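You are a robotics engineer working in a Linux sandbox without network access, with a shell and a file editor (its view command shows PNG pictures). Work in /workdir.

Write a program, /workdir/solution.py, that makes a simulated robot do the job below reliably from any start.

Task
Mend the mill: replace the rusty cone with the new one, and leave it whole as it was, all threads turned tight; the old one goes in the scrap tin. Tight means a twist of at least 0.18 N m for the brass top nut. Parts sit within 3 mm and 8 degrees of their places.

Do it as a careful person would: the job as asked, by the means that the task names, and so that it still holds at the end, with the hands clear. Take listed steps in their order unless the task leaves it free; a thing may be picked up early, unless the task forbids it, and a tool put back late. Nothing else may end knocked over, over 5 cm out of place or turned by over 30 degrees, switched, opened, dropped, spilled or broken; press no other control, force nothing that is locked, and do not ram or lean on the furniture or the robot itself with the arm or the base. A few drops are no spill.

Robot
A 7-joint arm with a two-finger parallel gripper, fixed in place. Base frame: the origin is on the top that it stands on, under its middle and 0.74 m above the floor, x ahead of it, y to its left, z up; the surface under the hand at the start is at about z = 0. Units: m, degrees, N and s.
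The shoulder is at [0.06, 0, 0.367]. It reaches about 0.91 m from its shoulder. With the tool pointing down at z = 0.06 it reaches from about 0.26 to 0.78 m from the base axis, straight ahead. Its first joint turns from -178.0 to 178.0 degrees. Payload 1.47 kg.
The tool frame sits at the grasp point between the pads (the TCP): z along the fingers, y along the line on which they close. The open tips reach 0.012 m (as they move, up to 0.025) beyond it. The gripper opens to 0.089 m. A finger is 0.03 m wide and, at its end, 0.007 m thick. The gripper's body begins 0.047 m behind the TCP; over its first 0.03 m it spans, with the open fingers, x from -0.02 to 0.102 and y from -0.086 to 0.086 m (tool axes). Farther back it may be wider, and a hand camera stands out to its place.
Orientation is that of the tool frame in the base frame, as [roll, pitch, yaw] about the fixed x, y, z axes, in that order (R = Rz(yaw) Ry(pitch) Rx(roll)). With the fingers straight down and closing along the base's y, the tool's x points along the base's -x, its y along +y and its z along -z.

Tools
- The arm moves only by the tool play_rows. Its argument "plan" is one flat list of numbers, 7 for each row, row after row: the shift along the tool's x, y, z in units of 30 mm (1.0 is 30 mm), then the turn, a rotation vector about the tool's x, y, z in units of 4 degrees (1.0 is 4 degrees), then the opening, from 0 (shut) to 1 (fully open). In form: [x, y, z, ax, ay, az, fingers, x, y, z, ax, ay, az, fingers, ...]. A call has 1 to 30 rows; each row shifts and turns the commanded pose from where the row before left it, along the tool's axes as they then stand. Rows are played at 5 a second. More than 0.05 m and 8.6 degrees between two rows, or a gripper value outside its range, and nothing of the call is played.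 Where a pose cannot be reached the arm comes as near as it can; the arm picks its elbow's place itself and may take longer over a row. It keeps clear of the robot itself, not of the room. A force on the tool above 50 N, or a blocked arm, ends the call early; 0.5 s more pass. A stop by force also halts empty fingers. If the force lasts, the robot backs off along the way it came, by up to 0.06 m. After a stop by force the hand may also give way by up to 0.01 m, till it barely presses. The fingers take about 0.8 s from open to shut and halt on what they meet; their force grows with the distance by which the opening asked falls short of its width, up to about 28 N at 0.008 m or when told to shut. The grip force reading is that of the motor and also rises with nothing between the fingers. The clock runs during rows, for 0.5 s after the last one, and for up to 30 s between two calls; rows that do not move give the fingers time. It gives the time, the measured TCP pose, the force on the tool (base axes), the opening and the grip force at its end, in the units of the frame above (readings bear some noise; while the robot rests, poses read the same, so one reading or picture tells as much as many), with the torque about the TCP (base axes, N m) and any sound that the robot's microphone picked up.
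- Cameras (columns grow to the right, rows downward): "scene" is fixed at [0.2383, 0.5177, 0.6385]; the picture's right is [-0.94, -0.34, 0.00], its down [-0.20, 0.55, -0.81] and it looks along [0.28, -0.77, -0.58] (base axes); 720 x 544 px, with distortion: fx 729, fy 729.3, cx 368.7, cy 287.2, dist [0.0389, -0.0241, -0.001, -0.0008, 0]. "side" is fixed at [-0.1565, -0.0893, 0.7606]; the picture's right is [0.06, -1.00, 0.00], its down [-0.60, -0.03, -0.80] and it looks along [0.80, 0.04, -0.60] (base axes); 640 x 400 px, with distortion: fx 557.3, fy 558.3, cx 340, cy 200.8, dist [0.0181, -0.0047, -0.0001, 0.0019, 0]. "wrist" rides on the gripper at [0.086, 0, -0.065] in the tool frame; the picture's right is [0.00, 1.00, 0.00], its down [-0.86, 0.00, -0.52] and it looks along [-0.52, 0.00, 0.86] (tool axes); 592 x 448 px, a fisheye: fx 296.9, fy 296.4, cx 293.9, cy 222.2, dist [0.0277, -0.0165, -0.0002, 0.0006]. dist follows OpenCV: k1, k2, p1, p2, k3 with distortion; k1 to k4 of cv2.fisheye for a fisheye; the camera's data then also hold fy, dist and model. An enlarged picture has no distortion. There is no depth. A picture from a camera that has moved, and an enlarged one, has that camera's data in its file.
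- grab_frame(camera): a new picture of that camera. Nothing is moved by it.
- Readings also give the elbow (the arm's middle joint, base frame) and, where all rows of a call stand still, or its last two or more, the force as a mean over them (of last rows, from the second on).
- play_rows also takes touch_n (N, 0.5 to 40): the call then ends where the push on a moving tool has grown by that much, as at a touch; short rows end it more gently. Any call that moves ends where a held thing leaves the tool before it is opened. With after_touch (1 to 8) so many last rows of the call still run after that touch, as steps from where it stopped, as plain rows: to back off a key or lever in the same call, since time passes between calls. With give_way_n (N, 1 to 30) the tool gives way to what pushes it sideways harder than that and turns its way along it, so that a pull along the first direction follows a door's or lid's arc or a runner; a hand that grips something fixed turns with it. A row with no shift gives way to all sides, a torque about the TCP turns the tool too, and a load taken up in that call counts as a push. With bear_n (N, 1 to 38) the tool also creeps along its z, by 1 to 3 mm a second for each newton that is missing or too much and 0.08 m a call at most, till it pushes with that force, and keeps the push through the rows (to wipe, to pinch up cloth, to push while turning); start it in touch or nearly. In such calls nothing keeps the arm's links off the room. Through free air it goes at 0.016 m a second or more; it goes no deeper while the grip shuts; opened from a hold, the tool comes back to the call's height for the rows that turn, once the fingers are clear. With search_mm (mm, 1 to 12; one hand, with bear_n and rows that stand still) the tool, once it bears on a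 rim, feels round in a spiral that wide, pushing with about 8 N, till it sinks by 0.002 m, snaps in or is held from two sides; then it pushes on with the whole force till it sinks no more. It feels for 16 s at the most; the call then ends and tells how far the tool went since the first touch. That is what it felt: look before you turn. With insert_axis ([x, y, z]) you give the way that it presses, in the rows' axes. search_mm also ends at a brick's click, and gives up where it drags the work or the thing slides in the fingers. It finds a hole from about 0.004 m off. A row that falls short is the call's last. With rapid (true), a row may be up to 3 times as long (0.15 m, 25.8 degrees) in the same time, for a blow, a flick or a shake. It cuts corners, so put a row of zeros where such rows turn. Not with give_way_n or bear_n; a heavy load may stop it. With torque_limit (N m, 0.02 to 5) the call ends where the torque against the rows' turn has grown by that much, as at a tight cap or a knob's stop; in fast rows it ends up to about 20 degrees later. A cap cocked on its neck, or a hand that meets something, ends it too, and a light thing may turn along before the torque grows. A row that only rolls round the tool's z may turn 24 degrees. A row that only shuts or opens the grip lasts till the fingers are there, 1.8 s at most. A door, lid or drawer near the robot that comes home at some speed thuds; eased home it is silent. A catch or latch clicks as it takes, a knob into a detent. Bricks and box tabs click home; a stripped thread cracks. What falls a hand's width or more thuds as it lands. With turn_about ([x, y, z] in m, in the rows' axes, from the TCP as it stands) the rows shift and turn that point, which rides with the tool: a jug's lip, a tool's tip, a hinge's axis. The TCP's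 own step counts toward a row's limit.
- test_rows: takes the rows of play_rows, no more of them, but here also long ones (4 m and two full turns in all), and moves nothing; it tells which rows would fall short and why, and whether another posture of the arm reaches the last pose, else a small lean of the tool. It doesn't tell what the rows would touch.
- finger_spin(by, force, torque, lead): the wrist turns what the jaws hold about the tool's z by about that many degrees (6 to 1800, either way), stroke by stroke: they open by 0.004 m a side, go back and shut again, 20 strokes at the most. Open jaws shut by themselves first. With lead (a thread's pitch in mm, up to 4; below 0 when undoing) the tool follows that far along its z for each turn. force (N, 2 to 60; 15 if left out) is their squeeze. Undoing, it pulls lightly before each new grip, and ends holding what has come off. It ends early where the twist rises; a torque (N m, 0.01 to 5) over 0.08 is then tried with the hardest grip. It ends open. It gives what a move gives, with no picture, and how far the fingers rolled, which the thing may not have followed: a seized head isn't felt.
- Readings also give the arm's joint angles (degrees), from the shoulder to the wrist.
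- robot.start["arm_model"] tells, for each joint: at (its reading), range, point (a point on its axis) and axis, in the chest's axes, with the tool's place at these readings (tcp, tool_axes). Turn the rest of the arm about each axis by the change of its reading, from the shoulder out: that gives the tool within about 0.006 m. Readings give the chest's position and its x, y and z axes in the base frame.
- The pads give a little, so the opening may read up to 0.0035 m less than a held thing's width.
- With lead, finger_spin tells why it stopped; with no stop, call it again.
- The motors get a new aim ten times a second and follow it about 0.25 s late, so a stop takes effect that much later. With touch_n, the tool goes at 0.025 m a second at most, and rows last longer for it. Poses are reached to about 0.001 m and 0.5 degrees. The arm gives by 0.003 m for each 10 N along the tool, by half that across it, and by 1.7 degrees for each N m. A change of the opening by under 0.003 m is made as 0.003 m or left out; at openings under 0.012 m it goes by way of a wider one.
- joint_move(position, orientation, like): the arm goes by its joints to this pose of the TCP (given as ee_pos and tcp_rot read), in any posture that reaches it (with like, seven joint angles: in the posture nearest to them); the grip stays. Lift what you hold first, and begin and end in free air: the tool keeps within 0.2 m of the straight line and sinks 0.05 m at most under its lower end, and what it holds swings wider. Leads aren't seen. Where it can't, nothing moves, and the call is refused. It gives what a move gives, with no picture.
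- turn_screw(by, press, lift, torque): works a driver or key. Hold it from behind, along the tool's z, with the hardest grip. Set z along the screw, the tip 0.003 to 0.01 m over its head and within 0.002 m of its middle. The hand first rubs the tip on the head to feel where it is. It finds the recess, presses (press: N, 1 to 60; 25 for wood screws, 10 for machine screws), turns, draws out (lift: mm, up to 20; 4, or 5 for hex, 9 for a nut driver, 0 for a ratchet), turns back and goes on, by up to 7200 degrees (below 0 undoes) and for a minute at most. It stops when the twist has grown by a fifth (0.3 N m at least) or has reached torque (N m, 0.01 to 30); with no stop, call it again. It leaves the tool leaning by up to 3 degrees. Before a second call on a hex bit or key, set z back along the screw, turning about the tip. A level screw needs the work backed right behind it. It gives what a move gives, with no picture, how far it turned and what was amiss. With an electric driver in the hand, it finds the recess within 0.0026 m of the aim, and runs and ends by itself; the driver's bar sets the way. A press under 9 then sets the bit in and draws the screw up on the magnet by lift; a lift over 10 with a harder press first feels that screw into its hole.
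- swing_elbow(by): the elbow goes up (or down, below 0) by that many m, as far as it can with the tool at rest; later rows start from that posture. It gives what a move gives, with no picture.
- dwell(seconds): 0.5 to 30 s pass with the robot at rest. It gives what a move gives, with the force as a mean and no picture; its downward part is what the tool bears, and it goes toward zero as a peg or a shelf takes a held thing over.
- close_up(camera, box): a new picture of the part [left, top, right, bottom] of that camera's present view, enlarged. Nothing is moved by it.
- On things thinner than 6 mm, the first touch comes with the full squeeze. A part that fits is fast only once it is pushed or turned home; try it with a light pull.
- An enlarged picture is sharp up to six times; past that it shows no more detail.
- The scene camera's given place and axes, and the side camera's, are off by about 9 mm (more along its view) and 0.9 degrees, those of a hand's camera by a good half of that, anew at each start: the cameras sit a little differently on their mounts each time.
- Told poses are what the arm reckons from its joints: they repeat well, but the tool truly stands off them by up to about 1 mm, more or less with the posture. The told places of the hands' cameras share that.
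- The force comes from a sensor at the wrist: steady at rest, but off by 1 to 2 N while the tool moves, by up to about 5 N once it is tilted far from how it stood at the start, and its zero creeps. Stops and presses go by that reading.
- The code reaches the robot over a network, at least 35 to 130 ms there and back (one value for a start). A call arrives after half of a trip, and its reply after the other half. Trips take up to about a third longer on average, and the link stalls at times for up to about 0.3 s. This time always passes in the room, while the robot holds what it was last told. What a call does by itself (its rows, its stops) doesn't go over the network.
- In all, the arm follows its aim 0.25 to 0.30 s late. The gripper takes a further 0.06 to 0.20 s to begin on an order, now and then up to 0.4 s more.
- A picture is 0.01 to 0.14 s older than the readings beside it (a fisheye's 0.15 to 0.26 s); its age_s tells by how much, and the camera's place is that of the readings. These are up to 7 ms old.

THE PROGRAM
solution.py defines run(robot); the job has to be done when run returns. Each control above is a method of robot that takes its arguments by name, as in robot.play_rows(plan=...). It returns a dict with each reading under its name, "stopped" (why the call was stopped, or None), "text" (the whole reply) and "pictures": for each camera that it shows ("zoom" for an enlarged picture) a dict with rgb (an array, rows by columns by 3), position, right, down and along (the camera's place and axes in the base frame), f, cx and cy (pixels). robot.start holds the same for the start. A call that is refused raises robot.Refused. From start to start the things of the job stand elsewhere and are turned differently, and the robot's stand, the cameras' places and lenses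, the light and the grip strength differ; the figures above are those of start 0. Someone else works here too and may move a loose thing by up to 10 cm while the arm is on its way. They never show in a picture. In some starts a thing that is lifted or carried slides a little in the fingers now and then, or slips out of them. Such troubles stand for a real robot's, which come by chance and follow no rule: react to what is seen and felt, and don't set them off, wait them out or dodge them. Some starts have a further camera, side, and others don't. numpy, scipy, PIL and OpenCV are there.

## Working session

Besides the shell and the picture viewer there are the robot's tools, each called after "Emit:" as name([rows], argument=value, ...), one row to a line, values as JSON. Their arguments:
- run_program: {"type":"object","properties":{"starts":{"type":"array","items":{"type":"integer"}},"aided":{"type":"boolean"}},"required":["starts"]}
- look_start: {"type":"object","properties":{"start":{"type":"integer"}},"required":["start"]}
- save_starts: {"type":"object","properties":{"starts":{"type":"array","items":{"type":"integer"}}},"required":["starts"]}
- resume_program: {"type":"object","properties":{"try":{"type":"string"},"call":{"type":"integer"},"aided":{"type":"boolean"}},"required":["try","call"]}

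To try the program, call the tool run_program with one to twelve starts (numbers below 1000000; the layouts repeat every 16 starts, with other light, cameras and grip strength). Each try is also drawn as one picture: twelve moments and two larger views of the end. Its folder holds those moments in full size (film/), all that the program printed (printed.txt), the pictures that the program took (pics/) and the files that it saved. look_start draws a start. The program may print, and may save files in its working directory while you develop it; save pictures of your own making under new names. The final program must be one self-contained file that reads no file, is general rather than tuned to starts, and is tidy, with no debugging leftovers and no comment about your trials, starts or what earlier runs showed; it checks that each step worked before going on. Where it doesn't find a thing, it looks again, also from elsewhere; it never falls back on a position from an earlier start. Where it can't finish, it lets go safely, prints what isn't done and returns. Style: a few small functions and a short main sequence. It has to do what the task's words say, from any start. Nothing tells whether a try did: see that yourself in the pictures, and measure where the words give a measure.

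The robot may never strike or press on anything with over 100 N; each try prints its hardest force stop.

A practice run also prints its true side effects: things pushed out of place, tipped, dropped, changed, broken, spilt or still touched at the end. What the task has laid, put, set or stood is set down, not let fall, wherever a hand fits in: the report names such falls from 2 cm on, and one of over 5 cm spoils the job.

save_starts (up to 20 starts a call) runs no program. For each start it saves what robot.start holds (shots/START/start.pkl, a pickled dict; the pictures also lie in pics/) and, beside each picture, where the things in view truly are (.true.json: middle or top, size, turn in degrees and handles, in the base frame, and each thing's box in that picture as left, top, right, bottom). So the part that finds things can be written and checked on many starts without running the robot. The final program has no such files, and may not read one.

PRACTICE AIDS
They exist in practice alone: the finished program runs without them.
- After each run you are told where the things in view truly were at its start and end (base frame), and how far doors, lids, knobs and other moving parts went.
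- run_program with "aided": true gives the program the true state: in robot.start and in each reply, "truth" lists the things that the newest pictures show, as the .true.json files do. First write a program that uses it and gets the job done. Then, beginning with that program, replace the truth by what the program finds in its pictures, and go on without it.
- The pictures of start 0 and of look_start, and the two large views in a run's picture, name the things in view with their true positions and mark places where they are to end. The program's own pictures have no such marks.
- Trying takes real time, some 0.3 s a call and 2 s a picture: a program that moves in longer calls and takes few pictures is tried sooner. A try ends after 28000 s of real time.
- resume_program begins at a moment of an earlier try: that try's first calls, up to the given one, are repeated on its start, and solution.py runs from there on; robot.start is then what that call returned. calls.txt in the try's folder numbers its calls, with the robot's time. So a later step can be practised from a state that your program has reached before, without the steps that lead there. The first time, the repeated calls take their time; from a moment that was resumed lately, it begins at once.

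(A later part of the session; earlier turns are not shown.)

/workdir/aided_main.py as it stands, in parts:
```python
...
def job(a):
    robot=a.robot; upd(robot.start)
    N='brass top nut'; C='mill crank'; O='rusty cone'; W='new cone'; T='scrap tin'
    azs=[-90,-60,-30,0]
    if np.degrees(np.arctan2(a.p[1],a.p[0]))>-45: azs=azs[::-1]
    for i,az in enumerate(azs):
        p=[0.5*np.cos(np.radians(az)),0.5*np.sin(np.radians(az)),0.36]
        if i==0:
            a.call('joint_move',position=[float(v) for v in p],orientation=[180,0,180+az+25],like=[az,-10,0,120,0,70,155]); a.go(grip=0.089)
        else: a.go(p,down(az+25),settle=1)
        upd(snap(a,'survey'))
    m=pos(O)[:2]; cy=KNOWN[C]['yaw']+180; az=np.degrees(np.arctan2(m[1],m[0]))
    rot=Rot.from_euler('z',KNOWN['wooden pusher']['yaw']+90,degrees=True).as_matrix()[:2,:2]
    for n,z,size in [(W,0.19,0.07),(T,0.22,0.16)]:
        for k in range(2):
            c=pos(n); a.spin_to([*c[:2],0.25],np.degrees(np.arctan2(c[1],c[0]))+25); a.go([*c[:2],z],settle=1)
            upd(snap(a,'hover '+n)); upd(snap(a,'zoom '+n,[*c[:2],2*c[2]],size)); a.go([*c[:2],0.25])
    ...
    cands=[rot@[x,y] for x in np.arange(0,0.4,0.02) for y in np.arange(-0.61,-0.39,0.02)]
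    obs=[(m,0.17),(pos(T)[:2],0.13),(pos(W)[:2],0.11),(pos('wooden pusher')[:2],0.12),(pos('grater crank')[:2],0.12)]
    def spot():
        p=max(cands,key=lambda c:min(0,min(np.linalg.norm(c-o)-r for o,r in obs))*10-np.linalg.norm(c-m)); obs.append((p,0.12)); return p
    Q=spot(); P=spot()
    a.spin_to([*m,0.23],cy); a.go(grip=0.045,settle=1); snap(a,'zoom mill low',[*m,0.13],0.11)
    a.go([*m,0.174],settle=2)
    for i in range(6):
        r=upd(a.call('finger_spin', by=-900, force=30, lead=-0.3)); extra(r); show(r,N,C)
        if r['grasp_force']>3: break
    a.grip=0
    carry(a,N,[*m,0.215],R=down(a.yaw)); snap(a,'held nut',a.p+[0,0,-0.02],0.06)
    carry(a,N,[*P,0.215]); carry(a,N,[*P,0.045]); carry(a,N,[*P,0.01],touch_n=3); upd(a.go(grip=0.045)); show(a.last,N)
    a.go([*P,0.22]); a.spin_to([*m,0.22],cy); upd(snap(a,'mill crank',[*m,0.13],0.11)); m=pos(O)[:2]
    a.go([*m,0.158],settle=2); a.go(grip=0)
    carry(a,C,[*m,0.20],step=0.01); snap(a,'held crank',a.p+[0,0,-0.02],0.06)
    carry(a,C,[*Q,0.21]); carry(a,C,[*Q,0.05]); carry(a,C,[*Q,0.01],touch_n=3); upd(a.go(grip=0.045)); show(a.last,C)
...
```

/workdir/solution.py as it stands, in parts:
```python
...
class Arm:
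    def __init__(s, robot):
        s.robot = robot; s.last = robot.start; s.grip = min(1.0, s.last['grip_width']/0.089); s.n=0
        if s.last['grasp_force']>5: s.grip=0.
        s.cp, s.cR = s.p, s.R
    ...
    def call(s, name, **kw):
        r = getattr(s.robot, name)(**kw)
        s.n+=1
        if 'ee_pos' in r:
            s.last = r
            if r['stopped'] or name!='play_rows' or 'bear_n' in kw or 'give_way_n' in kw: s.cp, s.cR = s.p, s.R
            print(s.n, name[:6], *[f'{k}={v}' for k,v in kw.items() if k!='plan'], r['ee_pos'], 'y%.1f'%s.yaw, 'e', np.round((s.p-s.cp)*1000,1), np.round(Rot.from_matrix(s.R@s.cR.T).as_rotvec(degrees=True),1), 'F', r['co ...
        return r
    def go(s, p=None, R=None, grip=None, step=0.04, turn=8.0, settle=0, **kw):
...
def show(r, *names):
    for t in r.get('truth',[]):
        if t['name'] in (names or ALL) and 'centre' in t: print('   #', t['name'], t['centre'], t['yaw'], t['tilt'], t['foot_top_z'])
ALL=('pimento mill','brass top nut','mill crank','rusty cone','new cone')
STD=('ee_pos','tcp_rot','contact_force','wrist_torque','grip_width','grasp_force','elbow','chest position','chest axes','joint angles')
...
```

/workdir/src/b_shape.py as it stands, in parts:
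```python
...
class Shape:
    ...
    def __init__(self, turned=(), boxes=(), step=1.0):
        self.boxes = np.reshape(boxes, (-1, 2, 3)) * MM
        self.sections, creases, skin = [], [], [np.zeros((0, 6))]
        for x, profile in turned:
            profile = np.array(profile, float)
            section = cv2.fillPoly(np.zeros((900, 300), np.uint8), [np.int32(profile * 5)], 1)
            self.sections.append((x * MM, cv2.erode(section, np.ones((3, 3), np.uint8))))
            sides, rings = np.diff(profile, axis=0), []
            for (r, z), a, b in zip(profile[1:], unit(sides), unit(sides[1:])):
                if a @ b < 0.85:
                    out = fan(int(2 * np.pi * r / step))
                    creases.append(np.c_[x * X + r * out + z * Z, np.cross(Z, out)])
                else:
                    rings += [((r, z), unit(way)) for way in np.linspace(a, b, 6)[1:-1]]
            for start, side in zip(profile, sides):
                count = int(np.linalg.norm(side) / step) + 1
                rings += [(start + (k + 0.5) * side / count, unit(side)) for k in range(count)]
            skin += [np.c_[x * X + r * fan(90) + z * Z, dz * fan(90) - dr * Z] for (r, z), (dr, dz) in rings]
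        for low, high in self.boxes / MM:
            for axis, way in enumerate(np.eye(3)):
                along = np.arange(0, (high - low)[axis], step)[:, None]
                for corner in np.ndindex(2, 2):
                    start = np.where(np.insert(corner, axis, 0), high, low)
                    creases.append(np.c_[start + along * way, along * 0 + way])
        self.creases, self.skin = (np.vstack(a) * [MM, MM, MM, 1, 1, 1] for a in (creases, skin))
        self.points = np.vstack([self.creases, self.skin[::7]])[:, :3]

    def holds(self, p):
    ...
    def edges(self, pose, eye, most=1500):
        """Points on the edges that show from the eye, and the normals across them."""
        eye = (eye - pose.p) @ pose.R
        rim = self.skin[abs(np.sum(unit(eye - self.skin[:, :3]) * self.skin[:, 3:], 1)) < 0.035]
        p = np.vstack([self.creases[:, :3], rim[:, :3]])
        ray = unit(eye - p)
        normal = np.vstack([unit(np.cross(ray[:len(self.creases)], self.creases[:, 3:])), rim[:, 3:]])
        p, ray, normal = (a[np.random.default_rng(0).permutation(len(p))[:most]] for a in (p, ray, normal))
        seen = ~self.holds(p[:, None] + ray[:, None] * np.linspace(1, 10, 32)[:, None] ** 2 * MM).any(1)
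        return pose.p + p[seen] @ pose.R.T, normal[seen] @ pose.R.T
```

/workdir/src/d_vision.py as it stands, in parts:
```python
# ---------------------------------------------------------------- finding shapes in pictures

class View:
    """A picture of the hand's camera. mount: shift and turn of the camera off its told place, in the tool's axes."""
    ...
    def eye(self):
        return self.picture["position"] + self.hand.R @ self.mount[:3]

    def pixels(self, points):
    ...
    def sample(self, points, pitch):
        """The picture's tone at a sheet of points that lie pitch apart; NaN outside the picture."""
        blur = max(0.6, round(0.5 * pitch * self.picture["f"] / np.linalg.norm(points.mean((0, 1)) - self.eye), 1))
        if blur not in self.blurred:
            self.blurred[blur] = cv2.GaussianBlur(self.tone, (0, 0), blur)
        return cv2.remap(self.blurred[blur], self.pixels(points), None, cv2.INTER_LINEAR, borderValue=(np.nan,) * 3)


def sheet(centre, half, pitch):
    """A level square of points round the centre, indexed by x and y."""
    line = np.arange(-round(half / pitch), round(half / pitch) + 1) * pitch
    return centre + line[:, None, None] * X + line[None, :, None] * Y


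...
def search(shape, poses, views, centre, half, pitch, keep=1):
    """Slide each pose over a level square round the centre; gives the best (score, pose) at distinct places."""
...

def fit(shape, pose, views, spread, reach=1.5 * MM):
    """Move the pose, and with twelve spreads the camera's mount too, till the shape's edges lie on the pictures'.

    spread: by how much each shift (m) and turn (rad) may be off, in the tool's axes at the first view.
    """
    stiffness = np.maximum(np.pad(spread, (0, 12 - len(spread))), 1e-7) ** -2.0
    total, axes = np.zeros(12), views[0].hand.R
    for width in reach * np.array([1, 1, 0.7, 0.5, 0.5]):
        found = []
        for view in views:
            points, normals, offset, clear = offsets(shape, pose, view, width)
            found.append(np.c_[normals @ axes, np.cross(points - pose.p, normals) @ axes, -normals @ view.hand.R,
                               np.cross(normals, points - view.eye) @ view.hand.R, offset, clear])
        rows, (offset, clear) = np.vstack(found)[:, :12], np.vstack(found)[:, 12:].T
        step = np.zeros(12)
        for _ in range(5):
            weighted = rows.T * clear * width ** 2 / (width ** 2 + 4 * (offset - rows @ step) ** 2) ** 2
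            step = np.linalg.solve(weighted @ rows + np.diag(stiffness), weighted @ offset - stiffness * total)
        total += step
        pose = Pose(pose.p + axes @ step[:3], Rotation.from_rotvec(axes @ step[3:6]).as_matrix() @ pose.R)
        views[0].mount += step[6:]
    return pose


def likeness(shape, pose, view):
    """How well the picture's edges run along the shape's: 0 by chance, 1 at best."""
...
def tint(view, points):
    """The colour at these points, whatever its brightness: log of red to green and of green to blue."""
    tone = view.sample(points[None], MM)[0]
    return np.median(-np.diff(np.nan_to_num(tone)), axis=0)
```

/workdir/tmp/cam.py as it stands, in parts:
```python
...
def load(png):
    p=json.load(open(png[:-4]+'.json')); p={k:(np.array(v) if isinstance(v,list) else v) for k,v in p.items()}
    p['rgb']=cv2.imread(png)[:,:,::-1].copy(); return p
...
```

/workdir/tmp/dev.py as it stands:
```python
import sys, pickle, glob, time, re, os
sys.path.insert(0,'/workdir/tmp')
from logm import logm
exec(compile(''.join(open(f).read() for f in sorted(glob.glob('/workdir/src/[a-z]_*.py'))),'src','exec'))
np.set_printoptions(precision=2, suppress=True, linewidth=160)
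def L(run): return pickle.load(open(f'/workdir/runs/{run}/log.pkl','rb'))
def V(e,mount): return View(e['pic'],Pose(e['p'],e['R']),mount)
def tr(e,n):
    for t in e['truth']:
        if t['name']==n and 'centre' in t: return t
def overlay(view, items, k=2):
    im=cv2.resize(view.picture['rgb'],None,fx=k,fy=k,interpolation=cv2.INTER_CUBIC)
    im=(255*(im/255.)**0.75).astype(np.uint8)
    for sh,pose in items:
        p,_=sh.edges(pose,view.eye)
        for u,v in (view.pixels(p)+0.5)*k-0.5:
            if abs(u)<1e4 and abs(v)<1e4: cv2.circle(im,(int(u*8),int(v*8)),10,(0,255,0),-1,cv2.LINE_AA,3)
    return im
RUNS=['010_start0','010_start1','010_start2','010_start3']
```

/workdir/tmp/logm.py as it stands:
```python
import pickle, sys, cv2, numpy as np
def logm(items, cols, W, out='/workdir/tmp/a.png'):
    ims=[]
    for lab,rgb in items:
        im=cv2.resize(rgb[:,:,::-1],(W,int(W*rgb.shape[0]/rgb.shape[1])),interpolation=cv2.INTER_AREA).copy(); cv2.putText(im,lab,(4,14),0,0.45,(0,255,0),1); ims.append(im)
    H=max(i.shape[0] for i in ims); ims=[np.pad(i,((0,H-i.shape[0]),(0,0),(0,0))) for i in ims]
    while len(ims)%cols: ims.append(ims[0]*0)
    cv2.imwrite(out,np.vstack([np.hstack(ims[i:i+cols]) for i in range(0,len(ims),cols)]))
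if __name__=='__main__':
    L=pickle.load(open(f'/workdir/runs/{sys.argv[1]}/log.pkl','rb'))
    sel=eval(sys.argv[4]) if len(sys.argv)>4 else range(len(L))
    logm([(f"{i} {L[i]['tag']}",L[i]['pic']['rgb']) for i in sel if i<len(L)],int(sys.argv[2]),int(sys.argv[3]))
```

```bash
cd /workdir && cat > src/a_head.py <<'E'
"""Mend the mill: take off nut, crank and rusty cone, fit the new cone, and put it together again."""
from collections import namedtuple
from dataclasses import dataclass
from itertools import product

import cv2
import numpy as np
from scipy import ndimage
from scipy.spatial.transform import Rotation

MM = 0.001
X, Y, Z = np.eye(3)
Pose = namedtuple("Pose", "p R")


class Trouble(Exception):
    """A step did not work out."""


def turn(axis, degrees):
    return Rotation.from_rotvec(np.radians(degrees) * np.asarray(axis)).as_matrix()


def chain(a, b):
    return Pose(a.p + a.R @ b.p, a.R @ b.R)


def inverse(pose):
    return Pose(-pose.p @ pose.R, pose.R.T)


def placed(points, pose):
    return pose.p + points @ pose.R.T


def unit(v):
    return v / (np.linalg.norm(v, axis=-1, keepdims=True) + 1e-12)


def heading(v):
    return np.degrees(np.arctan2(v[1], v[0]))


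def wrap(degrees):
    return (degrees + 180) % 360 - 180


def tilt(pose):
    return np.degrees(np.arccos(np.clip(pose.R[2, 2], -1, 1)))


def at(p, z):
    return np.array([p[0], p[1], z])


def apart(a, b):
    """The level distance between points."""
    return np.linalg.norm((a - b)[..., :2], axis=-1)


def fan(count):
    """Level unit vectors, evenly all round."""
    angle = np.arange(count) * 2 * np.pi / count
    return np.c_[np.cos(angle), np.sin(angle), 0 * angle]


E
python3 - <<'E'
s=open('/workdir/src/b_shape.py').read()
s=s.replace("a @ b < 0.85","a @ b < 0.77")
s=s.replace("""        self.points = np.vstack([self.creases, self.skin[::7]])[:, :3]
""","""        lids = [np.mgrid[low[0]:high[0]:0.006, low[1]:high[1]:0.006, high[2]:1].reshape(3, -1).T for low, high in self.boxes]
        self.points = np.vstack([self.creases[::2, :3], self.skin[::7, :3], *lids])
        self.middle = (self.points.min(0) + self.points.max(0)) / 2
        self.radius = np.linalg.norm(self.points - self.middle, axis=1).max()
""")
s=s.replace("return pose.p + p[seen] @ pose.R.T,","return placed(p[seen], pose),")
open('/workdir/src/b_shape.py','w').write(s)
s=open('/workdir/src/d_vision.py').read()
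s=s.replace("def fit(shape, pose, views, spread, reach=1.5 * MM):","def fit(shape, pose, views, spread, reach=1.5 * MM, pivot=Pose(0 * Z, np.eye(3))):")
s=s.replace("""    spread: by how much each shift (m) and turn (rad) may be off, in the tool's axes at the first view.
""","""    spread: by how much each shift (m) and turn (rad) may be off. pivot: the point in the shape that
    it turns about, and the axes of the spread.
""")
s=s.replace("total, axes = np.zeros(12), views[0].hand.R","total, axes = np.zeros(12), pivot.R")
s=s.replace("""        found = []
        for view in views:
            points, normals, offset, clear = offsets""","""        centre, found = placed(pivot.p, pose), []
        for view in views:
            points, normals, offset, clear = offsets""")
s=s.replace("np.cross(points - pose.p, normals) @ axes","np.cross(points - centre, normals) @ axes")
s=s.replace("""        pose = Pose(pose.p + axes @ step[:3], Rotation.from_rotvec(axes @ step[3:6]).as_matrix() @ pose.R)
""","""        R = Rotation.from_rotvec(axes @ step[3:6]).as_matrix() @ pose.R
        pose = Pose(centre + axes @ step[:3] - R @ pivot.p, R)
""")
open('/workdir/src/d_vision.py','w').write(s)
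E
cat > src/e_arm.py <<'E'
# ---------------------------------------------------------------- the arm

TRAVEL = 0.25  # the tool's height at which a held part passes over everything
WIDEST = 0.089


def down(yaw, lean=0.0):
    """Tool axes with the fingers down and the camera looking along yaw; a lean below 0 raises the camera."""
    return turn(Z, yaw) @ turn(Y, -lean) @ np.diag([-1.0, 1, -1])


def yaw_of(hand):
    return heading(hand.R[:, 1]) - 90


def twist(p, yaw):
    """About how far the last joint stands from the middle of its range, with the tool so placed."""
    return abs(wrap(yaw - heading(p) - 180))


class Arm:
    def __init__(self, robot):
        self.robot, self.reply, self.mount = robot, robot.start, np.zeros(6)
        self.aim, self.opening = self.pose, WIDEST
        self.lens = self.look()

    @property
    def pose(self):
        angles = Rotation.from_euler("xyz", self.reply["tcp_rot"], degrees=True)
        return Pose(np.array(self.reply["ee_pos"]), angles.as_matrix())

    @property
    def gripping(self):
        return self.reply["grasp_force"] > 5 and self.reply["grip_width"] > 0.008

    def call(self, control, **args):
        """Run a control of the robot; gives why it stopped, if it did."""
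        self.reply = getattr(self.robot, control)(**args)
        stopped = self.reply["stopped"] or ""
        if stopped or control in ("finger_spin", "joint_move") or "bear_n" in args:
            self.aim = self.pose
        if "left the tool" in stopped:
            raise Trouble("the part slipped out of the fingers")
        return stopped

    def move(self, *poses, rest=1, **args):
        """Go straight through the poses; gives whether a touch that was asked for ended the move."""
        rows, fingers = [], self.opening / WIDEST
        for goal in poses:
            shift, swing = chain(inverse(self.aim), goal)
            swing = Rotation.from_matrix(swing).as_rotvec(degrees=True)
            count = int(max(np.linalg.norm(shift) / 0.035, np.linalg.norm(swing) / 8)) + 1
            rows += [[*shift @ turn(swing, k / count) / count / 0.03, *swing / count / 4, fingers] for k in range(count)]
            self.aim = goal
        rows += [[0] * 6 + [fingers]] * rest
        for first in range(0, len(rows), 30):
            stopped = self.call("play_rows", plan=np.ravel(rows[first:first + 30]).tolist(), **args)
            if stopped and args:
                return True
            if stopped:
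                raise Trouble(f"the arm was stopped: {stopped}")
        miss = chain(inverse(self.aim), self.pose)
        if np.linalg.norm(miss.p) > 0.006 or np.trace(miss.R) < 2.995:
            self.aim = self.pose
            raise Trouble("the arm did not get where it was sent")
        return False

    def shift(self, by, **args):
        return self.move(Pose(self.aim.p + by, self.aim.R), **args)

    def grip(self, opening):
        self.opening = opening
        self.move(rest=2)

    def settle(self, goal):
        """Go to the pose and make up for the error in landing there."""
        self.move(goal)
        for _ in range(3):
            if apart(goal.p, self.pose.p) > 0.4 * MM:
                self.shift(0.8 * (goal.p - self.pose.p))

    def travel(self, goal):
        """Up, across and down to the pose, turning the way that the last joint has room for."""
        start, yaw = self.aim, yaw_of(self.aim)
        high = at(start.p, max(start.p[2], TRAVEL)), at(goal.p, max(goal.p[2], TRAVEL))
        joint = self.reply["joint angles"][6] + wrap(heading(goal.p) - heading(start.p))
        by = joint - wrap(joint + yaw - yaw_of(goal))
        across = [Pose(high[0] + (high[1] - high[0]) * share, down(yaw + by * share)) for share in (0, 1 / 3, 2 / 3, 1)]
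        self.move(Pose(high[0], start.R), *across, Pose(high[1], goal.R))
        if goal.p[2] < TRAVEL:
            self.move(goal)

    def look(self, point=None, radius=None):
        """A new picture of the hand's camera, enlarged round the point if there is one."""
        if point is None:
            return View(self.robot.grab_frame(camera="wrist")["pictures"]["wrist"], self.pose, self.mount)
        point = placed(point, chain(self.lens.hand, inverse(self.pose)))
        size = np.array(self.lens.tone.shape[1::-1])
        half = np.clip(radius * self.lens.picture["f"] / np.linalg.norm(point - self.lens.eye), 49, 200)
        centre = np.clip(self.lens.pixels(point), half, size - half)
        reply = self.robot.close_up(camera="wrist", box=[int(v) for v in (*centre - half, *centre + half)])
        return View(reply["pictures"]["zoom"], self.pose, self.mount)


E
cat > src/f_find.py <<'E'
# ---------------------------------------------------------------- the things on the bench

FLAT = [0.01, 0.01, 0, 0, 0, 0.1]
SHAFT_TIP, TIN_FLOOR = 0.161, 0.004
MAP_PITCH = 0.004
MAP = sheet(0 * Z, 0.9, MAP_PITCH)


@dataclass(eq=False)
class Thing:
    name: str
    shape: Shape
    mark: tuple  # a point (mm) where it shows its tint
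    tint: tuple
    period: int = 1  # the turn after which it looks the same
    grips: tuple = ()  # (point, width) in mm, the best first
    rests: tuple = ()  # (axis, degrees): the ways in which it may lie after a fall
    seat: float = 0.0  # its height on the shaft
    pose: Pose = None


class Bench:
    """What is known of the work."""

    def __init__(self, robot):
        self.arm = Arm(robot)
        cone = dict(grips=[((0, 0, 40), 18)], rests=[(Y, 97), (Y, 180)], seat=0.086)
        self.mill = Thing("mill", CAPPED_MILL, (0, 0, 162), (0.25, 0.8), 90)
        self.tin = Thing("scrap tin", TIN, (0, 0, 4), (0.05, 0.1), 90)
        self.old = Thing("rusty cone", CONE, (0, 0, 25), (0.55, 0.35), **cone)
        self.new = Thing("new cone", CONE, (0, 0, 25), (0.25, 0.25), **cone)
        self.crank = Thing("crank", CRANK, (66, 0, 22), (0.9, 0.1), 360, [((0, 0, 6.5), 24), ((66, 0, 23), 24)],
                           [(X, 90), (X, -90), (Y, -163)], 0.138)
        self.nut = Thing("top nut", NUT, (0, 0, 10), (0.25, 0.8), 1, [((0, 0, 7), 26)], [(Y, 90), (Y, 135), (Y, 180)], 0.151)
        self.things = [self.mill, self.tin, self.new, self.old, self.crank, self.nut]
        self.stack = [self.old, self.crank, self.nut]  # the parts on the shaft, from below
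        self.held = self.in_hand = self.pinch = None  # the part in the fingers, its pose in the tool, the point gripped
        self.crank_turn = None  # how the crank stood on the mill
        self.frames, self.room = [], None


def recognised(thing, pose, view):
    mark = placed(np.array(thing.mark) * MM + 4 * MM * fan(12), pose)
    return likeness(thing.shape, pose, view) > 0.33 and np.linalg.norm(tint(view, mark) - thing.tint) < 0.35


def measure(bench, thing, guess, half=0.012):
    """Enlarge the guessed place and fit the thing there; None if it isn't there."""
    shape, pitch = thing.shape, np.clip(thing.shape.radius / 40, MM, 2 * MM)
    view = bench.arm.look(placed(shape.middle, guess), min(shape.radius, 0.075) + half)
    poses = [Pose(guess.p, turn(Z, yaw) @ guess.R) for yaw in (0, -4, 4, -8, 8)]
    (_, pose), = search(shape, poses, [view], guess.p, half, pitch)
    pose = fit(shape, pose, [view], FLAT, 1.5 * pitch)
    return pose if recognised(thing, pose, view) else None


def resting_poses(thing, fallen):
    poses = []
    for axis, degrees in [(Z, 0), *(thing.rests if fallen else ())]:
        R = turn(axis, degrees)
        poses += [Pose(-(thing.shape.points @ R[2]).min() * Z, turn(Z, yaw) @ R)
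                  for yaw in range(0, 360 if degrees % 180 else thing.period, 10)]
    return poses


def spot(bench, thing, frame):
    """Look for the thing on the table in a whole picture, and examine the likeliest places."""
    pitch, poses = np.clip(thing.shape.radius / 20, 1.5 * MM, 4 * MM), resting_poses(thing, bench.room is not None)
    tiles = sheet(at(frame.hand.p, 0), 0.2, 0.2).reshape(-1, 3)
    found = [one for tile in tiles for one in search(thing.shape, poses, [frame], tile, 0.1, pitch, keep=2)]
    for score, guess in sorted(found, key=lambda one: -one[0])[:4]:
        pose = measure(bench, thing, guess) if score > 0.42 else None
        if pose is not None:
            return pose
    return None


def survey(bench):
    """Find all things whose places are not known: from where the hand is, then from all round."""
    arm, ring = bench.arm, list(0.5 * fan(12)[np.arange(-4, 5)])
    p = arm.pose.p
    while missing := [thing for thing in bench.things if thing.pose is None and thing not in bench.stack]:
        if p is None:
            raise Trouble(f"the {missing[0].name} is nowhere to be seen")
        arm.travel(Pose(at(p, 0.36), down(heading(p) + 60)))
        bench.frames.append(arm.look())
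        for thing in missing:
            thing.pose = spot(bench, thing, bench.frames[-1])
        clue = next((thing.pose.p for thing in bench.things if thing.pose is not None), arm.lens.hand.p)
        ring = sorted((q for q in ring if apart(q, p) > 0.1), key=lambda q: apart(q, clue))
        p = ring[0] if ring else None


def locate(bench, thing, hand_for):
    """Look at the thing till two looks agree. hand_for gives the tool's pose to look from."""
    for _ in range(6):
        survey(bench)
        before, hand = thing.pose, hand_for()
        near = apart(hand.p, bench.arm.aim.p) < 0.02 and np.trace(hand.R.T @ bench.arm.aim.R) > 2.9
        bench.arm.move(hand) if near else bench.arm.travel(hand)
        thing.pose = measure(bench, thing, before)
        if thing.pose is not None and apart(thing.pose.p, before.p) < 2.5 * MM:
            return
    raise Trouble(f"the {thing.name} does not stay put")


def see_mill(bench, yaw=None):
    """Measure the mill from above; from a little aside while a held part is in the way."""
    def hand_for():
        p = at(bench.mill.pose.p, TRAVEL)
        R = down(heading(p) + 150 if yaw is None else yaw)
        return Pose(p - (0.07 * R[:, 1] * np.sign(R[:, 1] @ p) if bench.held else 0), R)
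    locate(bench, bench.mill, hand_for)


def see_on_shaft(bench, part):
    """Measure how high on the shaft the part is and how it is turned; None if it isn't there."""
    axis, view = bench.mill.pose.p, bench.arm.look(at(bench.mill.pose.p, 0.135), 0.075)
    sags = (0, 7) if part is bench.crank else (0,)
    poses = [Pose((part.seat + rise * MM) * Z, turn(Z, yaw) @ turn(Y, sag))
             for rise, yaw, sag in product(range(-2, 14, 2), range(0, part.period, 6), sags)]
    (_, pose), = search(part.shape, poses, [view], axis, MM, MM)
    pose = fit(part.shape, pose, [view], [MM / 4, MM / 4, 3 * MM, *[0.1 * (part is bench.crank)] * 3])
    return pose if likeness(part.shape, pose, view) > 0.25 else None


def calibrate(bench):
    """Learn how the camera sits on the hand, by viewing the mill from all round."""
    arm, mill, views, poses = bench.arm, bench.mill, [], []
    arm.mount[:] = 0
    for by, height in (60, 0.33), (150, 0.24), (240, 0.27):
        arm.travel(Pose(at(mill.pose.p, height), down(heading(mill.pose.p) + by)))
        bench.frames.append(arm.look())
        views.append(arm.look(at(mill.pose.p, 0.11), 0.075))
        guesses = [Pose(z * MM * Z, mill.pose.R) for z in range(-16, 17, 4)]
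        (_, pose), = search(mill.shape, guesses, views[-1:], mill.pose.p, 0.025, 1.5 * MM)
        poses.append(fit(mill.shape, pose, views[-1:], [0.01, 0.01, 0.01, 0, 0, 0.1], 3 * MM))
    rows = np.vstack([np.c_[X, Y, -view.hand.R] for view in views])
    x, y, *arm.mount[:3] = np.linalg.lstsq(rows, np.concatenate([pose.p for pose in poses]), rcond=None)[0]
    pose = Pose(np.array([x, y, 0]), poses[-1].R)
    for reach in 3 * MM, 1.5 * MM:
        pose = fit(mill.shape, pose, views, FLAT + [0.005] * 3 + [0.01] * 3, reach)
    mill.pose = pose if all(recognised(mill, pose, view) for view in views) else None
    crank = mill.pose and see_on_shaft(bench, bench.crank)
    if crank is None:
        arm.mount[:] = 0
        raise Trouble("the mill was not seen clearly")
    bench.crank_turn = heading(crank.R[:, 0]) - heading(pose.R[:, 0])


def map_table(bench):
    """For each place, how far bare table reaches all round it; below 0 where something else is."""
    tones = [frame.sample(MAP, MAP_PITCH / 2) for frame in bench.frames]
    by_things = np.any([abs(apart(MAP, thing.pose.p) - 0.09) < 0.02 for thing in (bench.tin, bench.new)], axis=0)
    wood = np.nanmedian(np.diff([tone[by_things] for tone in tones]), axis=(0, 1))
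    room = np.zeros(MAP.shape[:2])
    for tone in tones:
        steep = np.linalg.norm(np.gradient(tone, axis=(0, 1)), axis=0).max(-1)
        bare = (np.linalg.norm(np.diff(tone) - wood, axis=-1) < 0.2) & (steep < 0.13)
        room = np.maximum(room, ndimage.distance_transform_edt(bare))
    return (room - ndimage.distance_transform_edt(room < 2)) * MAP_PITCH


def room_at(bench, points):
    cells = np.clip(np.round((points - MAP[0, 0])[..., :2] / MAP_PITCH).astype(int), 0, len(MAP) - 1)
    return bench.room[cells[..., 0], cells[..., 1]]


E
cat > src/g_grasp.py <<'E'
# ---------------------------------------------------------------- picking up and setting down

SLACK = 0.016  # how much wider than a part the fingers open
OUTLINE = np.array([(105, 0, -47), (0, 60, -40), (0, -60, -40), (-62, 0, -80), (0, 0, -150), (0, 0, -230)]) * MM


def hand_boxes(opening):
    """Fingers, links, body and camera, each as (x from, x to, |y| from, |y| to, z up to) in the tool's axes."""
    h = opening / 2 / MM
    return MM * np.array([(-15, 15, h, h + 8, 24.5), (-15, 15, h, h + 16, 4), (-15, 15, h, h + 28, -10), (-15, 15, h, h + 42, -40),
                          (-38, 38, 0, 53, -47), (-62, 0, 0, 25, -80), (0, 105, 0, 18, -47)])


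def hand_depth(R, opening):
    """How far the hand reaches below the tool's point."""
    boxes = hand_boxes(opening)
    return -(R[2, 0] * boxes[:, :2] + R[2, 2] * boxes[:, 4:]).min()


def clearance(points, hand, opening):
    """How near the hand comes to the points on its way in along the fingers."""
    x, y, z = placed(points, inverse(hand)).T[:, :, None]
    x0, x1, y0, y1, z1 = hand_boxes(opening).T
    gaps = np.maximum([np.maximum(x0 - x, x - x1), np.maximum(y0 - abs(y), abs(y) - y1), z - z1], 0)
    return np.sqrt((gaps ** 2).sum(0).min(initial=1))


def obstacles(bench, part, p):
    """Points on the other things near p."""
    poses = [(thing, chain(bench.mill.pose, seat_of(bench, thing)) if thing in bench.stack else thing.pose) for thing in bench.things]
    points = np.vstack([placed(thing.shape.points, pose) for thing, pose in poses if thing is not part and pose is not None])
    return points[apart(points, p) < 0.3]


def seat_of(bench, part):
    """The part's place in the mill's axes."""
    return Pose(part.seat * Z, turn(Z, bench.crank_turn))


def ease(bench, hand, opening, points):
    """How well the hand fits at this pose, in mm of clearance or the like; None where it doesn't."""
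    gap = min(clearance(points, hand, opening), 0.02)
    if gap < MM or twist(hand.p, yaw_of(hand)) > 135:
        return None
    outline = placed(OUTLINE, hand)
    crowding = np.maximum(0.04 - room_at(bench, outline), 0) @ (outline[:, 2] < 0.14)
    return (gap - crowding / 4) / MM


def lean_in(in_hand):
    """By how much a held part's axis leans toward the camera."""
    return np.degrees(np.arctan2(in_hand.R[0, 2], -in_hand.R[2, 2]))


def plan_grasp(bench, part):
    """The best (tool pose, point gripped, width) to take the part by, as nearly along its axis as can be."""
    pose, upright = part.pose, tilt(part.pose) < 15
    if abs(pose.R[2, 2]) < 0.97:
        yaws = heading(pose.R[:, 2]) + np.array([180, 0])
    else:
        yaws = heading(pose.R[:, 0]) + np.arange(180, 540, 180 if part is bench.crank else 15)
    ways = [(0, 0)] if upright else list(product(range(-20, 26, 5), (0, 5, 10, -5, -10)))
    points, own, options = obstacles(bench, part, pose.p), placed(part.shape.points, pose), []
    floor = TIN_FLOOR * in_tin(bench, part)
    for (rank, (point, width)), yaw, (lean, side) in product(enumerate(part.grips), yaws, ways):
        point, width, R = np.array(point) * MM, width * MM, down(yaw, lean)
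        for depth in (12, 14, 16, 18, 20) if not upright or part.shape is CONE else (20,):
            hand = Pose(placed(point, pose) - R @ (side, 0, depth) * MM, R)
            if hand.p[2] - hand_depth(R, width + SLACK) < floor + 1.5 * MM or clearance(own, hand, width + 3 * MM) == 0:
                continue
            worth = ease(bench, hand, width + SLACK, points)
            if worth is not None:
                left = lean_in(chain(inverse(hand), pose))
                worth -= abs(lean) / 5 if part is bench.old else max(left, -3 * left) / 2
                worth -= depth + abs(side) / 2 + 50 * rank + twist(hand.p, yaw) / 40
                worth += 15 * (part is bench.crank and R[:, 0] @ pose.R[:, 0] > 0.9)
                options.append((worth, hand, point, width))
                break
    if not options:
        raise Trouble(f"the fingers cannot get at the {part.name}")
    return max(options, key=lambda option: option[0])[1:]


def reach_for(bench, part):
    """Bring the open fingers round the part; gives the point that they will grip, and its width."""
    def hand_for():
        hand, _, width = plan_grasp(bench, part)
        arm.opening = width + SLACK
        return Pose(hand.p - 0.06 * hand.R[:, 2], hand.R)
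    arm = bench.arm
    if apart(part.pose.p, bench.mill.pose.p) > 0.05:
        locate(bench, part, lambda: Pose(at(part.pose.p, TRAVEL), down(yaw_of(hand_for()))))
        locate(bench, part, hand_for)
    else:
        arm.travel(hand_for())
    hand, point, width = plan_grasp(bench, part)
    if np.trace(hand.R.T @ arm.aim.R) < 2.9:
        arm.travel(Pose(hand.p - 0.06 * hand.R[:, 2], hand.R))
    arm.settle(Pose(hand.p - 0.045 * hand.R[:, 2], hand.R))
    if arm.shift(0.045 * hand.R[:, 2], touch_n=6):
        raise Trouble(f"the fingers met something on their way to the {part.name}")
    return point, width


def take_hold(bench, part, point):
    """Note how the gripped part sits in the hand, lift it clear and see that it came along."""
    arm = bench.arm
    in_hand = chain(inverse(arm.pose), part.pose)
    bench.held, bench.pinch, bench.in_hand = part, point, Pose(in_hand.p - placed(point, in_hand)[1] * Y, in_hand.R)
    if part in bench.stack:
        bench.stack.remove(part)
        if arm.shift((SHAFT_TIP + 0.005 - part.pose.p[2]) * Z, touch_n=15):
            raise Trouble(f"the {part.name} does not come off the shaft")
    arm.travel(Pose(at(arm.aim.p, TRAVEL), down(yaw_of(arm.aim))))
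    see_held(bench)


def pick_up(bench, part):
    if bench.held is not part:
        point, width = reach_for(bench, part)
        bench.arm.grip(0)
        if not bench.arm.gripping or abs(bench.arm.reply["grip_width"] - width) > 0.007:
            bench.arm.grip(width + SLACK)
            raise Trouble(f"the fingers did not get the {part.name}")
        take_hold(bench, part, point)


def see_held(bench):
    """Measure how far the held part has slid down or turned between the pads."""
    arm, part = bench.arm, bench.held
    hand = arm.pose
    guess = chain(hand, bench.in_hand)
    view, pinch = arm.look(placed(part.shape.middle, guess), part.shape.radius + 0.012), placed(bench.pinch, guess)
    guesses = []
    for slide, swing, yaw in product(np.arange(-2, 13) * MM, range(-12, 13, 4), (-4, 0, 4) if part is bench.crank else (0,)):
        R = turn(hand.R[:, 1], swing) @ guess.R @ turn(Z, yaw)
        guesses.append(Pose(pinch - slide * Z - R @ bench.pinch, R))
    pose = max(guesses, key=lambda pose: likeness(part.shape, pose, view))
    pose = fit(part.shape, pose, [view], [0, 0, 0.003, 0, 0.1, 0.1], pivot=Pose(bench.pinch, hand.R))
    if not arm.gripping or likeness(part.shape, pose, view) < 0.25:
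        raise Trouble(f"the {part.name} is not in the fingers as it should be")
    bench.in_hand = chain(inverse(hand), pose)


def free_places(bench):
    """The best few places on the bare table to put a part, near the mill but not too near."""
    places = MAP[::4, ::4].reshape(-1, 3)
    room = np.minimum(room_at(bench, places), 0.1)
    for thing in bench.things:
        if thing.pose is not None and thing is not bench.held and thing not in bench.stack:
            room = np.minimum(room, apart(places, placed(thing.shape.middle, thing.pose)) - min(thing.shape.radius, 0.09))
    worth = room - 0.1 * apart(places, bench.mill.pose.p) - np.maximum(abs(apart(places, 0 * Z) - 0.51) - 0.13, 0)
    return places[np.argsort(-worth)[:25:3]]


def set_down(bench, places, erect):
    """Lower the held part till it touches at the handiest of the places, upright if asked for, and let go."""
    arm, part, options = bench.arm, bench.held, []
    opening = arm.reply["grip_width"] + SLACK
    lean = np.clip(-lean_in(bench.in_hand), -60, 20) * erect
    for (rank, place), by in product(enumerate(places), (70, 90, 110, 250, 270, 290)):
        R = down(heading(place) + by, lean)
        body = placed(part.shape.points, chain(Pose(0 * Z, R), bench.in_hand))
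        hand = Pose(place - at(body.mean(0), min(body[:, 2].min(), -hand_depth(R, opening))), R)
        worth = ease(bench, Pose(hand.p + 2 * MM * Z, R), opening, obstacles(bench, part, place))
        if worth is not None:
            options.append((worth - rank / 2 - abs(wrap(yaw_of(hand) - yaw_of(arm.aim))) / 60, hand))
    if not options:
        raise Trouble(f"there is no room to put down the {part.name}")
    hand = max(options, key=lambda option: option[0])[1]
    arm.travel(Pose(hand.p + 0.04 * Z, hand.R))
    if not arm.shift(-0.05 * Z, touch_n=3) or arm.pose.p[2] > hand.p[2] + 0.012:
        bench.room[apart(MAP, hand.p) < 0.05] = 0
        raise Trouble(f"the {part.name} did not come down on the table")
    pose = chain(arm.pose, bench.in_hand)
    let_go(bench, opening)
    upright = Pose(at(pose.p, places[0][2]), turn(Z, heading(pose.R[:, 0])))
    part.pose = upright if tilt(pose) < 30 else None if erect else pose
    locate(bench, part, lambda: Pose(at(part.pose.p, 0.2), down(yaw_of(hand))))


def let_go(bench, opening):
    bench.arm.grip(opening)
    bench.held = None
    bench.arm.shift(-0.045 * bench.arm.aim.R[:, 2])


def in_tin(bench, part):
    return abs(placed(placed(part.shape.middle, part.pose), inverse(bench.tin.pose))[:2]).max() < 0.04


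E
cat > src/h_job.py <<'E'
# ---------------------------------------------------------------- the job

PITCH = 1.25  # of the nut's thread, in mm
TIGHT = 0.27  # N m


def get_ready(bench):
    """Find the things, learn the camera and map the table."""
    if not bench.frames:
        p = bench.arm.pose.p
        way = heading(p)
        bench.arm.call("joint_move", position=at(0.5 * unit(at(p, 0)), max(p[2], 0.38)).tolist(),
                       orientation=[180, 0, wrap(way + 240)], like=[way, -10, 0, 120, 0, 70, 120])
    survey(bench)
    if bench.room is None:
        calibrate(bench)
        bench.room = map_table(bench)
        bench.mill.shape = MILL
        bench.mill.mark, bench.mill.tint = (0, 0, 100), (0.15, 0.1)


def find_on_shaft(bench, part):
    see_mill(bench)
    part.pose = see_on_shaft(bench, part)
    if part.pose is None:
        bench.stack.remove(part)
        raise Trouble(f"the {part.name} is not on the shaft")


def unscrew(bench):
    arm, nut = bench.arm, bench.nut
    point, _ = reach_for(bench, nut)
    hand, rolled = arm.aim, 0
    for _ in range(5):
        stopped = arm.call("finger_spin", by=-900, force=30, lead=-PITCH)
        rolled -= arm.reply["fingers rolled"]
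        if arm.gripping:
            arm.opening = 0
            nut.pose = Pose(nut.pose.p + (arm.pose.p[2] - hand.p[2]) * Z, nut.pose.R)
            return take_hold(bench, nut, point)
        arm.move(Pose(hand.p + min(rolled / 360 * PITCH, 7) * MM * Z, down(yaw_of(arm.pose))))
    raise Trouble(f"the top nut does not come off {stopped}")


def take_off(bench, part):
    """Have the part in the hand, if it is on the mill; gives whether it is in the hand."""
    if part in bench.stack:
        find_on_shaft(bench, part)
        unscrew(bench) if part is bench.nut else pick_up(bench, part)
    return bench.held is part


def put_aside(bench, part):
    if take_off(bench, part):
        set_down(bench, free_places(bench), erect=True)


def scrap(bench, part):
    """Put the part in the tin."""
    tin = bench.tin
    if not take_off(bench, part):
        pick_up(bench, part)
    locate(bench, tin, lambda: Pose(at(tin.pose.p, TRAVEL), down(heading(tin.pose.p) + 110)))
    set_down(bench, [at(tin.pose.p, TIN_FLOOR)], erect=False)
    if not in_tin(bench, part):
        raise Trouble(f"the {part.name} is not in the tin")


def scrapped(bench):
    return bench.old not in bench.stack and bench.held is not bench.old and in_tin(bench, bench.old)


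def over_shaft(bench, part, height):
    """The tool's pose that holds the part upright over the shaft, turned as it belongs."""
    goal = Pose(at(bench.mill.pose.p, height), bench.mill.pose.R @ turn(Z, bench.crank_turn))
    hand = chain(goal, inverse(bench.in_hand))
    if part is not bench.crank:
        goal = Pose(goal.p, turn(Z, heading(goal.p) + 150 - yaw_of(hand)) @ goal.R)
    return chain(goal, inverse(bench.in_hand))


def fetch(bench, part):
    """Have the part in the hand so that it can go on the shaft; one that lies is stood up first."""
    for _ in range(4):
        pick_up(bench, part)
        hand = over_shaft(bench, part, SHAFT_TIP)
        if tilt(hand) > 165 and apart(bench.pinch, 0 * Z) == 0 and twist(hand.p, yaw_of(hand)) < 140:
            return
        set_down(bench, free_places(bench), erect=True)
    raise Trouble(f"the {part.name} could not be stood up")


def lower_on_shaft(bench, part, rest):
    """Lower the held part over the shaft till it is at the height given; gives whether it got there."""
    arm = bench.arm
    see_mill(bench, yaw_of(over_shaft(bench, part, SHAFT_TIP)))
    arm.travel(over_shaft(bench, part, SHAFT_TIP + 0.025))
    see_held(bench)
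    arm.settle(over_shaft(bench, part, SHAFT_TIP + 0.005))
    for _ in range(3):
        arm.shift((rest - 0.004 - chain(arm.pose, bench.in_hand).p[2]) * Z, touch_n=6)
        if chain(arm.pose, bench.in_hand).p[2] < rest + 1.5 * MM:
            return True
        arm.move(rest=5, bear_n=8, search_mm=3)
    return False


def put_on(bench, part):
    """Put the part on the shaft, and see that it sits there."""
    if part in bench.stack:
        return
    fetch(bench, part)
    rest = SHAFT_TIP - 0.003 if part is bench.nut else part.seat
    if not lower_on_shaft(bench, part, rest):
        set_down(bench, free_places(bench), erect=True)
        raise Trouble(f"the {part.name} did not go on the shaft")
    bench.stack.append(part)
    if part is bench.nut:
        return screw_down(bench)
    let_go(bench, bench.arm.reply["grip_width"] + SLACK)
    check_seat(bench, part)


def screw_down(bench):
    """Turn the nut that is between the fingers till it is tight."""
    arm = bench.arm
    bench.held = None
    for _ in range(4):
        stopped = arm.call("finger_spin", by=900, force=30, lead=PITCH, torque=TIGHT)
        if stopped:
            break
    let_go(bench, 0.026 + SLACK)
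    check_seat(bench, bench.nut)
    if "torque asked for" not in stopped:
        raise Trouble("the top nut did not get tight")


def check_seat(bench, part):
    find_on_shaft(bench, part)
    if abs(part.pose.p[2] - part.seat) > 2 * MM:
        raise Trouble(f"the {part.name} is not down on its seat")


def mend(bench):
    get_ready(bench)
    if not scrapped(bench):
        put_aside(bench, bench.nut)
        put_aside(bench, bench.crank)
        scrap(bench, bench.old)
    for part in bench.new, bench.crank, bench.nut:
        put_on(bench, part)
    see_on_shaft(bench, bench.crank)


def back_off(bench):
    """After a trouble: see whether the part is still held, and go up."""
    arm = bench.arm
    arm.call("dwell", seconds=2)
    if bench.held and not arm.gripping:
        bench.held.pose, bench.held = None, None
        arm.opening = 0.04
    arm.move(Pose(at(arm.aim.p, max(arm.aim.p[2], TRAVEL)), arm.aim.R))


def run(robot):
    bench = Bench(robot)
    for attempt in range(4):
        try:
            if attempt:
                back_off(bench)
            mend(bench)
            return
        except (Trouble, robot.Refused) as trouble:
            print("Trouble:", trouble)
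E
cat > tmp/foot.py <<'E'


# ================================================================ DEV HARNESS (not part of the final program)
import pickle, time, traceback
np.set_printoptions(precision=1, suppress=True, linewidth=200)
_F = open('trace.txt', 'w'); _LOG = []; _TRUTH = {}; _N = [0, 0.0]
_NAMES = {'mill': 'pimento mill', 'crank': 'mill crank', 'top nut': 'brass top nut'}
def _t(*a): print(*a, file=_F, flush=True)
def _true(name):
    t = _TRUTH.get(_NAMES.get(name, name))
    return t and f"true {np.array(t['centre'])*1000} y{t['yaw']} t{t['tilt']}"
def _d(thing, pose):
    if pose is None: return 'None'
    return f"{placed(thing.shape.middle, pose)*1000} y{heading(pose.R[:,0]):.1f} t{tilt(pose):.1f}"
class _Robot:
    def __init__(s, robot): s._r = robot; s.start = robot.start; s.Refused = robot.Refused; s.last = robot.start
    def __getattr__(s, name):
        def f(**kw):
            _N[0] += 1
            try: r = getattr(s._r, name)(**kw)
            except s.Refused as e:
                _t(_N[0], name, 'REFUSED', e); raise
            for t in r.get('truth', []):
                if 'centre' in t: _TRUTH[t['name']] = t
            if 'ee_pos' in r:
                s.last = r; R = Rotation.from_euler('xyz', r['tcp_rot'], degrees=True).as_matrix()
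                _t(_N[0], f"{r['clock']:.0f}s", name[:6], *[f'{k}={v}' for k, v in kw.items() if k not in ('plan', 'position', 'orientation', 'like')], np.array(r['ee_pos'])*1000,
                   f"y{heading(R[:,1])-90:.0f} l{-np.degrees(np.arcsin(R[2,0])):.0f}", 'F', np.array(r['contact_force']), 'w%.1f' % (r['grip_width']*1000), 'j', np.array(r['joint angles']).round().astype(int), r.get('fingers rolled', ''), (r['stopped'] or '').replace('; the commanded pose is now the measured one', ''))
            else:
                R = Rotation.from_euler('xyz', s.last['tcp_rot'], degrees=True).as_matrix()
                pic = dict(list(r['pictures'].values())[0]); pic['rgb'] = cv2.imencode('.jpg', pic['rgb'], [1, 97])[1]
                _LOG.append(dict(tag=str(_N[0]), pic=pic, p=np.array(s.last['ee_pos']), R=R, truth=r.get('truth', [])))
                _t(_N[0], 'pic', len(_LOG) - 1, name)
            return r
        return f
def _wrap(name, show):
    g = globals()[name]
    def f(*a, **k):
        r = g(*a, **k); _t('   ', name, show(r, *a, **k)); return r
    globals()[name] = f
def _step(name):
    g = globals()[name]
    def f(b, *a, **k):
        _t('==', name, *[x.name for x in a if isinstance(x, Thing)]); _STATES[_N[0]] = _state(b); return g(b, *a, **k)
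    globals()[name] = f
_STATES = {}
def _state(b):
    return dict(mount=b.arm.mount.copy(), poses={t.name: t.pose and tuple(t.pose) for t in b.things}, stack=[t.name for t in b.stack], held=b.held and b.held.name,
                in_hand=b.in_hand and tuple(b.in_hand), pinch=b.pinch, crank_turn=b.crank_turn, opening=b.arm.opening)
_wrap('recognised', lambda r, th, pose, v: f"{th.name} {r} like {likeness(th.shape, pose, v):.2f} tint {(tint(v, placed(np.array(th.mark) * MM + 4 * MM * fan(12), pose))*100).round()} {_d(th, pose)} {_true(th.name)}")
_wrap('see_on_shaft', lambda r, b, th: f"{th.name} z{r and r.p[2]*1000} {_d(th, r)} {_true(th.name)}")
_wrap('see_held', lambda r, b: f"{b.held.name} {b.in_hand.p*1000} lean {lean_in(b.in_hand):.1f} {_d(b.held, chain(b.arm.pose, b.in_hand))} {_true(b.held.name)}")
_wrap('calibrate', lambda r, b: f"{b.arm.mount*1000} crank {b.crank_turn:.1f}")
for _n in 'put_aside scrap put_on screw_down back_off set_down fetch'.split(): _step(_n)
_run = run
def run(robot):
    _B = []
    init = Bench.__init__
    def keep(s, r):
        init(s, r); _B.append(s)
        if 'RESUME' in globals(): RESUME(s)
    Bench.__init__ = keep
    Trouble.__init__ = lambda s, m: (_t('!! TROUBLE', m), Exception.__init__(s, m))[1]
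    t0 = time.process_time()
    try: _run(_Robot(robot))
    except Exception: _t(traceback.format_exc()); print(traceback.format_exc()[-600:])
    finally:
        _t('cpu', time.process_time() - t0)
        pickle.dump(dict(log=_LOG, states=_STATES, room=_B[0].room, mount=_B[0].arm.mount), open('log.pkl', 'wb'))
E
cat > build.py <<'E'
import glob,sys
s=''.join(open(f).read() for f in sorted(glob.glob('/workdir/src/[a-z]_*.py')))
for f in sys.argv[1:]: s+=open(f).read()
open('/workdir/solution.py','w').write(s); compile(s,'s','exec'); print(len(s.splitlines()),'lines')
E
python3 build.py tmp/foot.py; cd tmp; cat > t9.py <<'E'
from dev import *
M=pickle.load(open('mounts.pkl','rb')); out=[]
class B: pass
for run in RUNS:
    l=L(run); T={}
    for e in l[:9]:
        for t in e['truth']:
            if 'centre' in t: T.setdefault(t['name'],t)
    b=B(); b.frames=[V(e,M[run]) for e in l[:9] if e['pic'].get('model')=='fisheye']
    b.tin=B(); b.new=B(); b.tin.pose=Pose(at(T['scrap tin']['centre'],0),0); b.new.pose=Pose(at(T['new cone']['centre'],0),0)
    t0=time.time(); r=map_table(b); print(time.time()-t0)
    im=cv2.applyColorMap(np.uint8(np.clip(r/.1,0,1)*255),cv2.COLORMAP_JET); im[r<=0]=0
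    for n,t in T.items(): cv2.circle(im,(int((t['centre'][1]+.9)/.004),int((t['centre'][0]+.9)/.004)),2,(255,255,255),-1)
    out.append((run,im[180:420,20:300,::-1].copy()))
logm(out,4,480)
E
python3 t9.py
```

```text
974 lines
0.4849076271057129
0.4237511157989502
0.36616969108581543
0.3951284885406494
```

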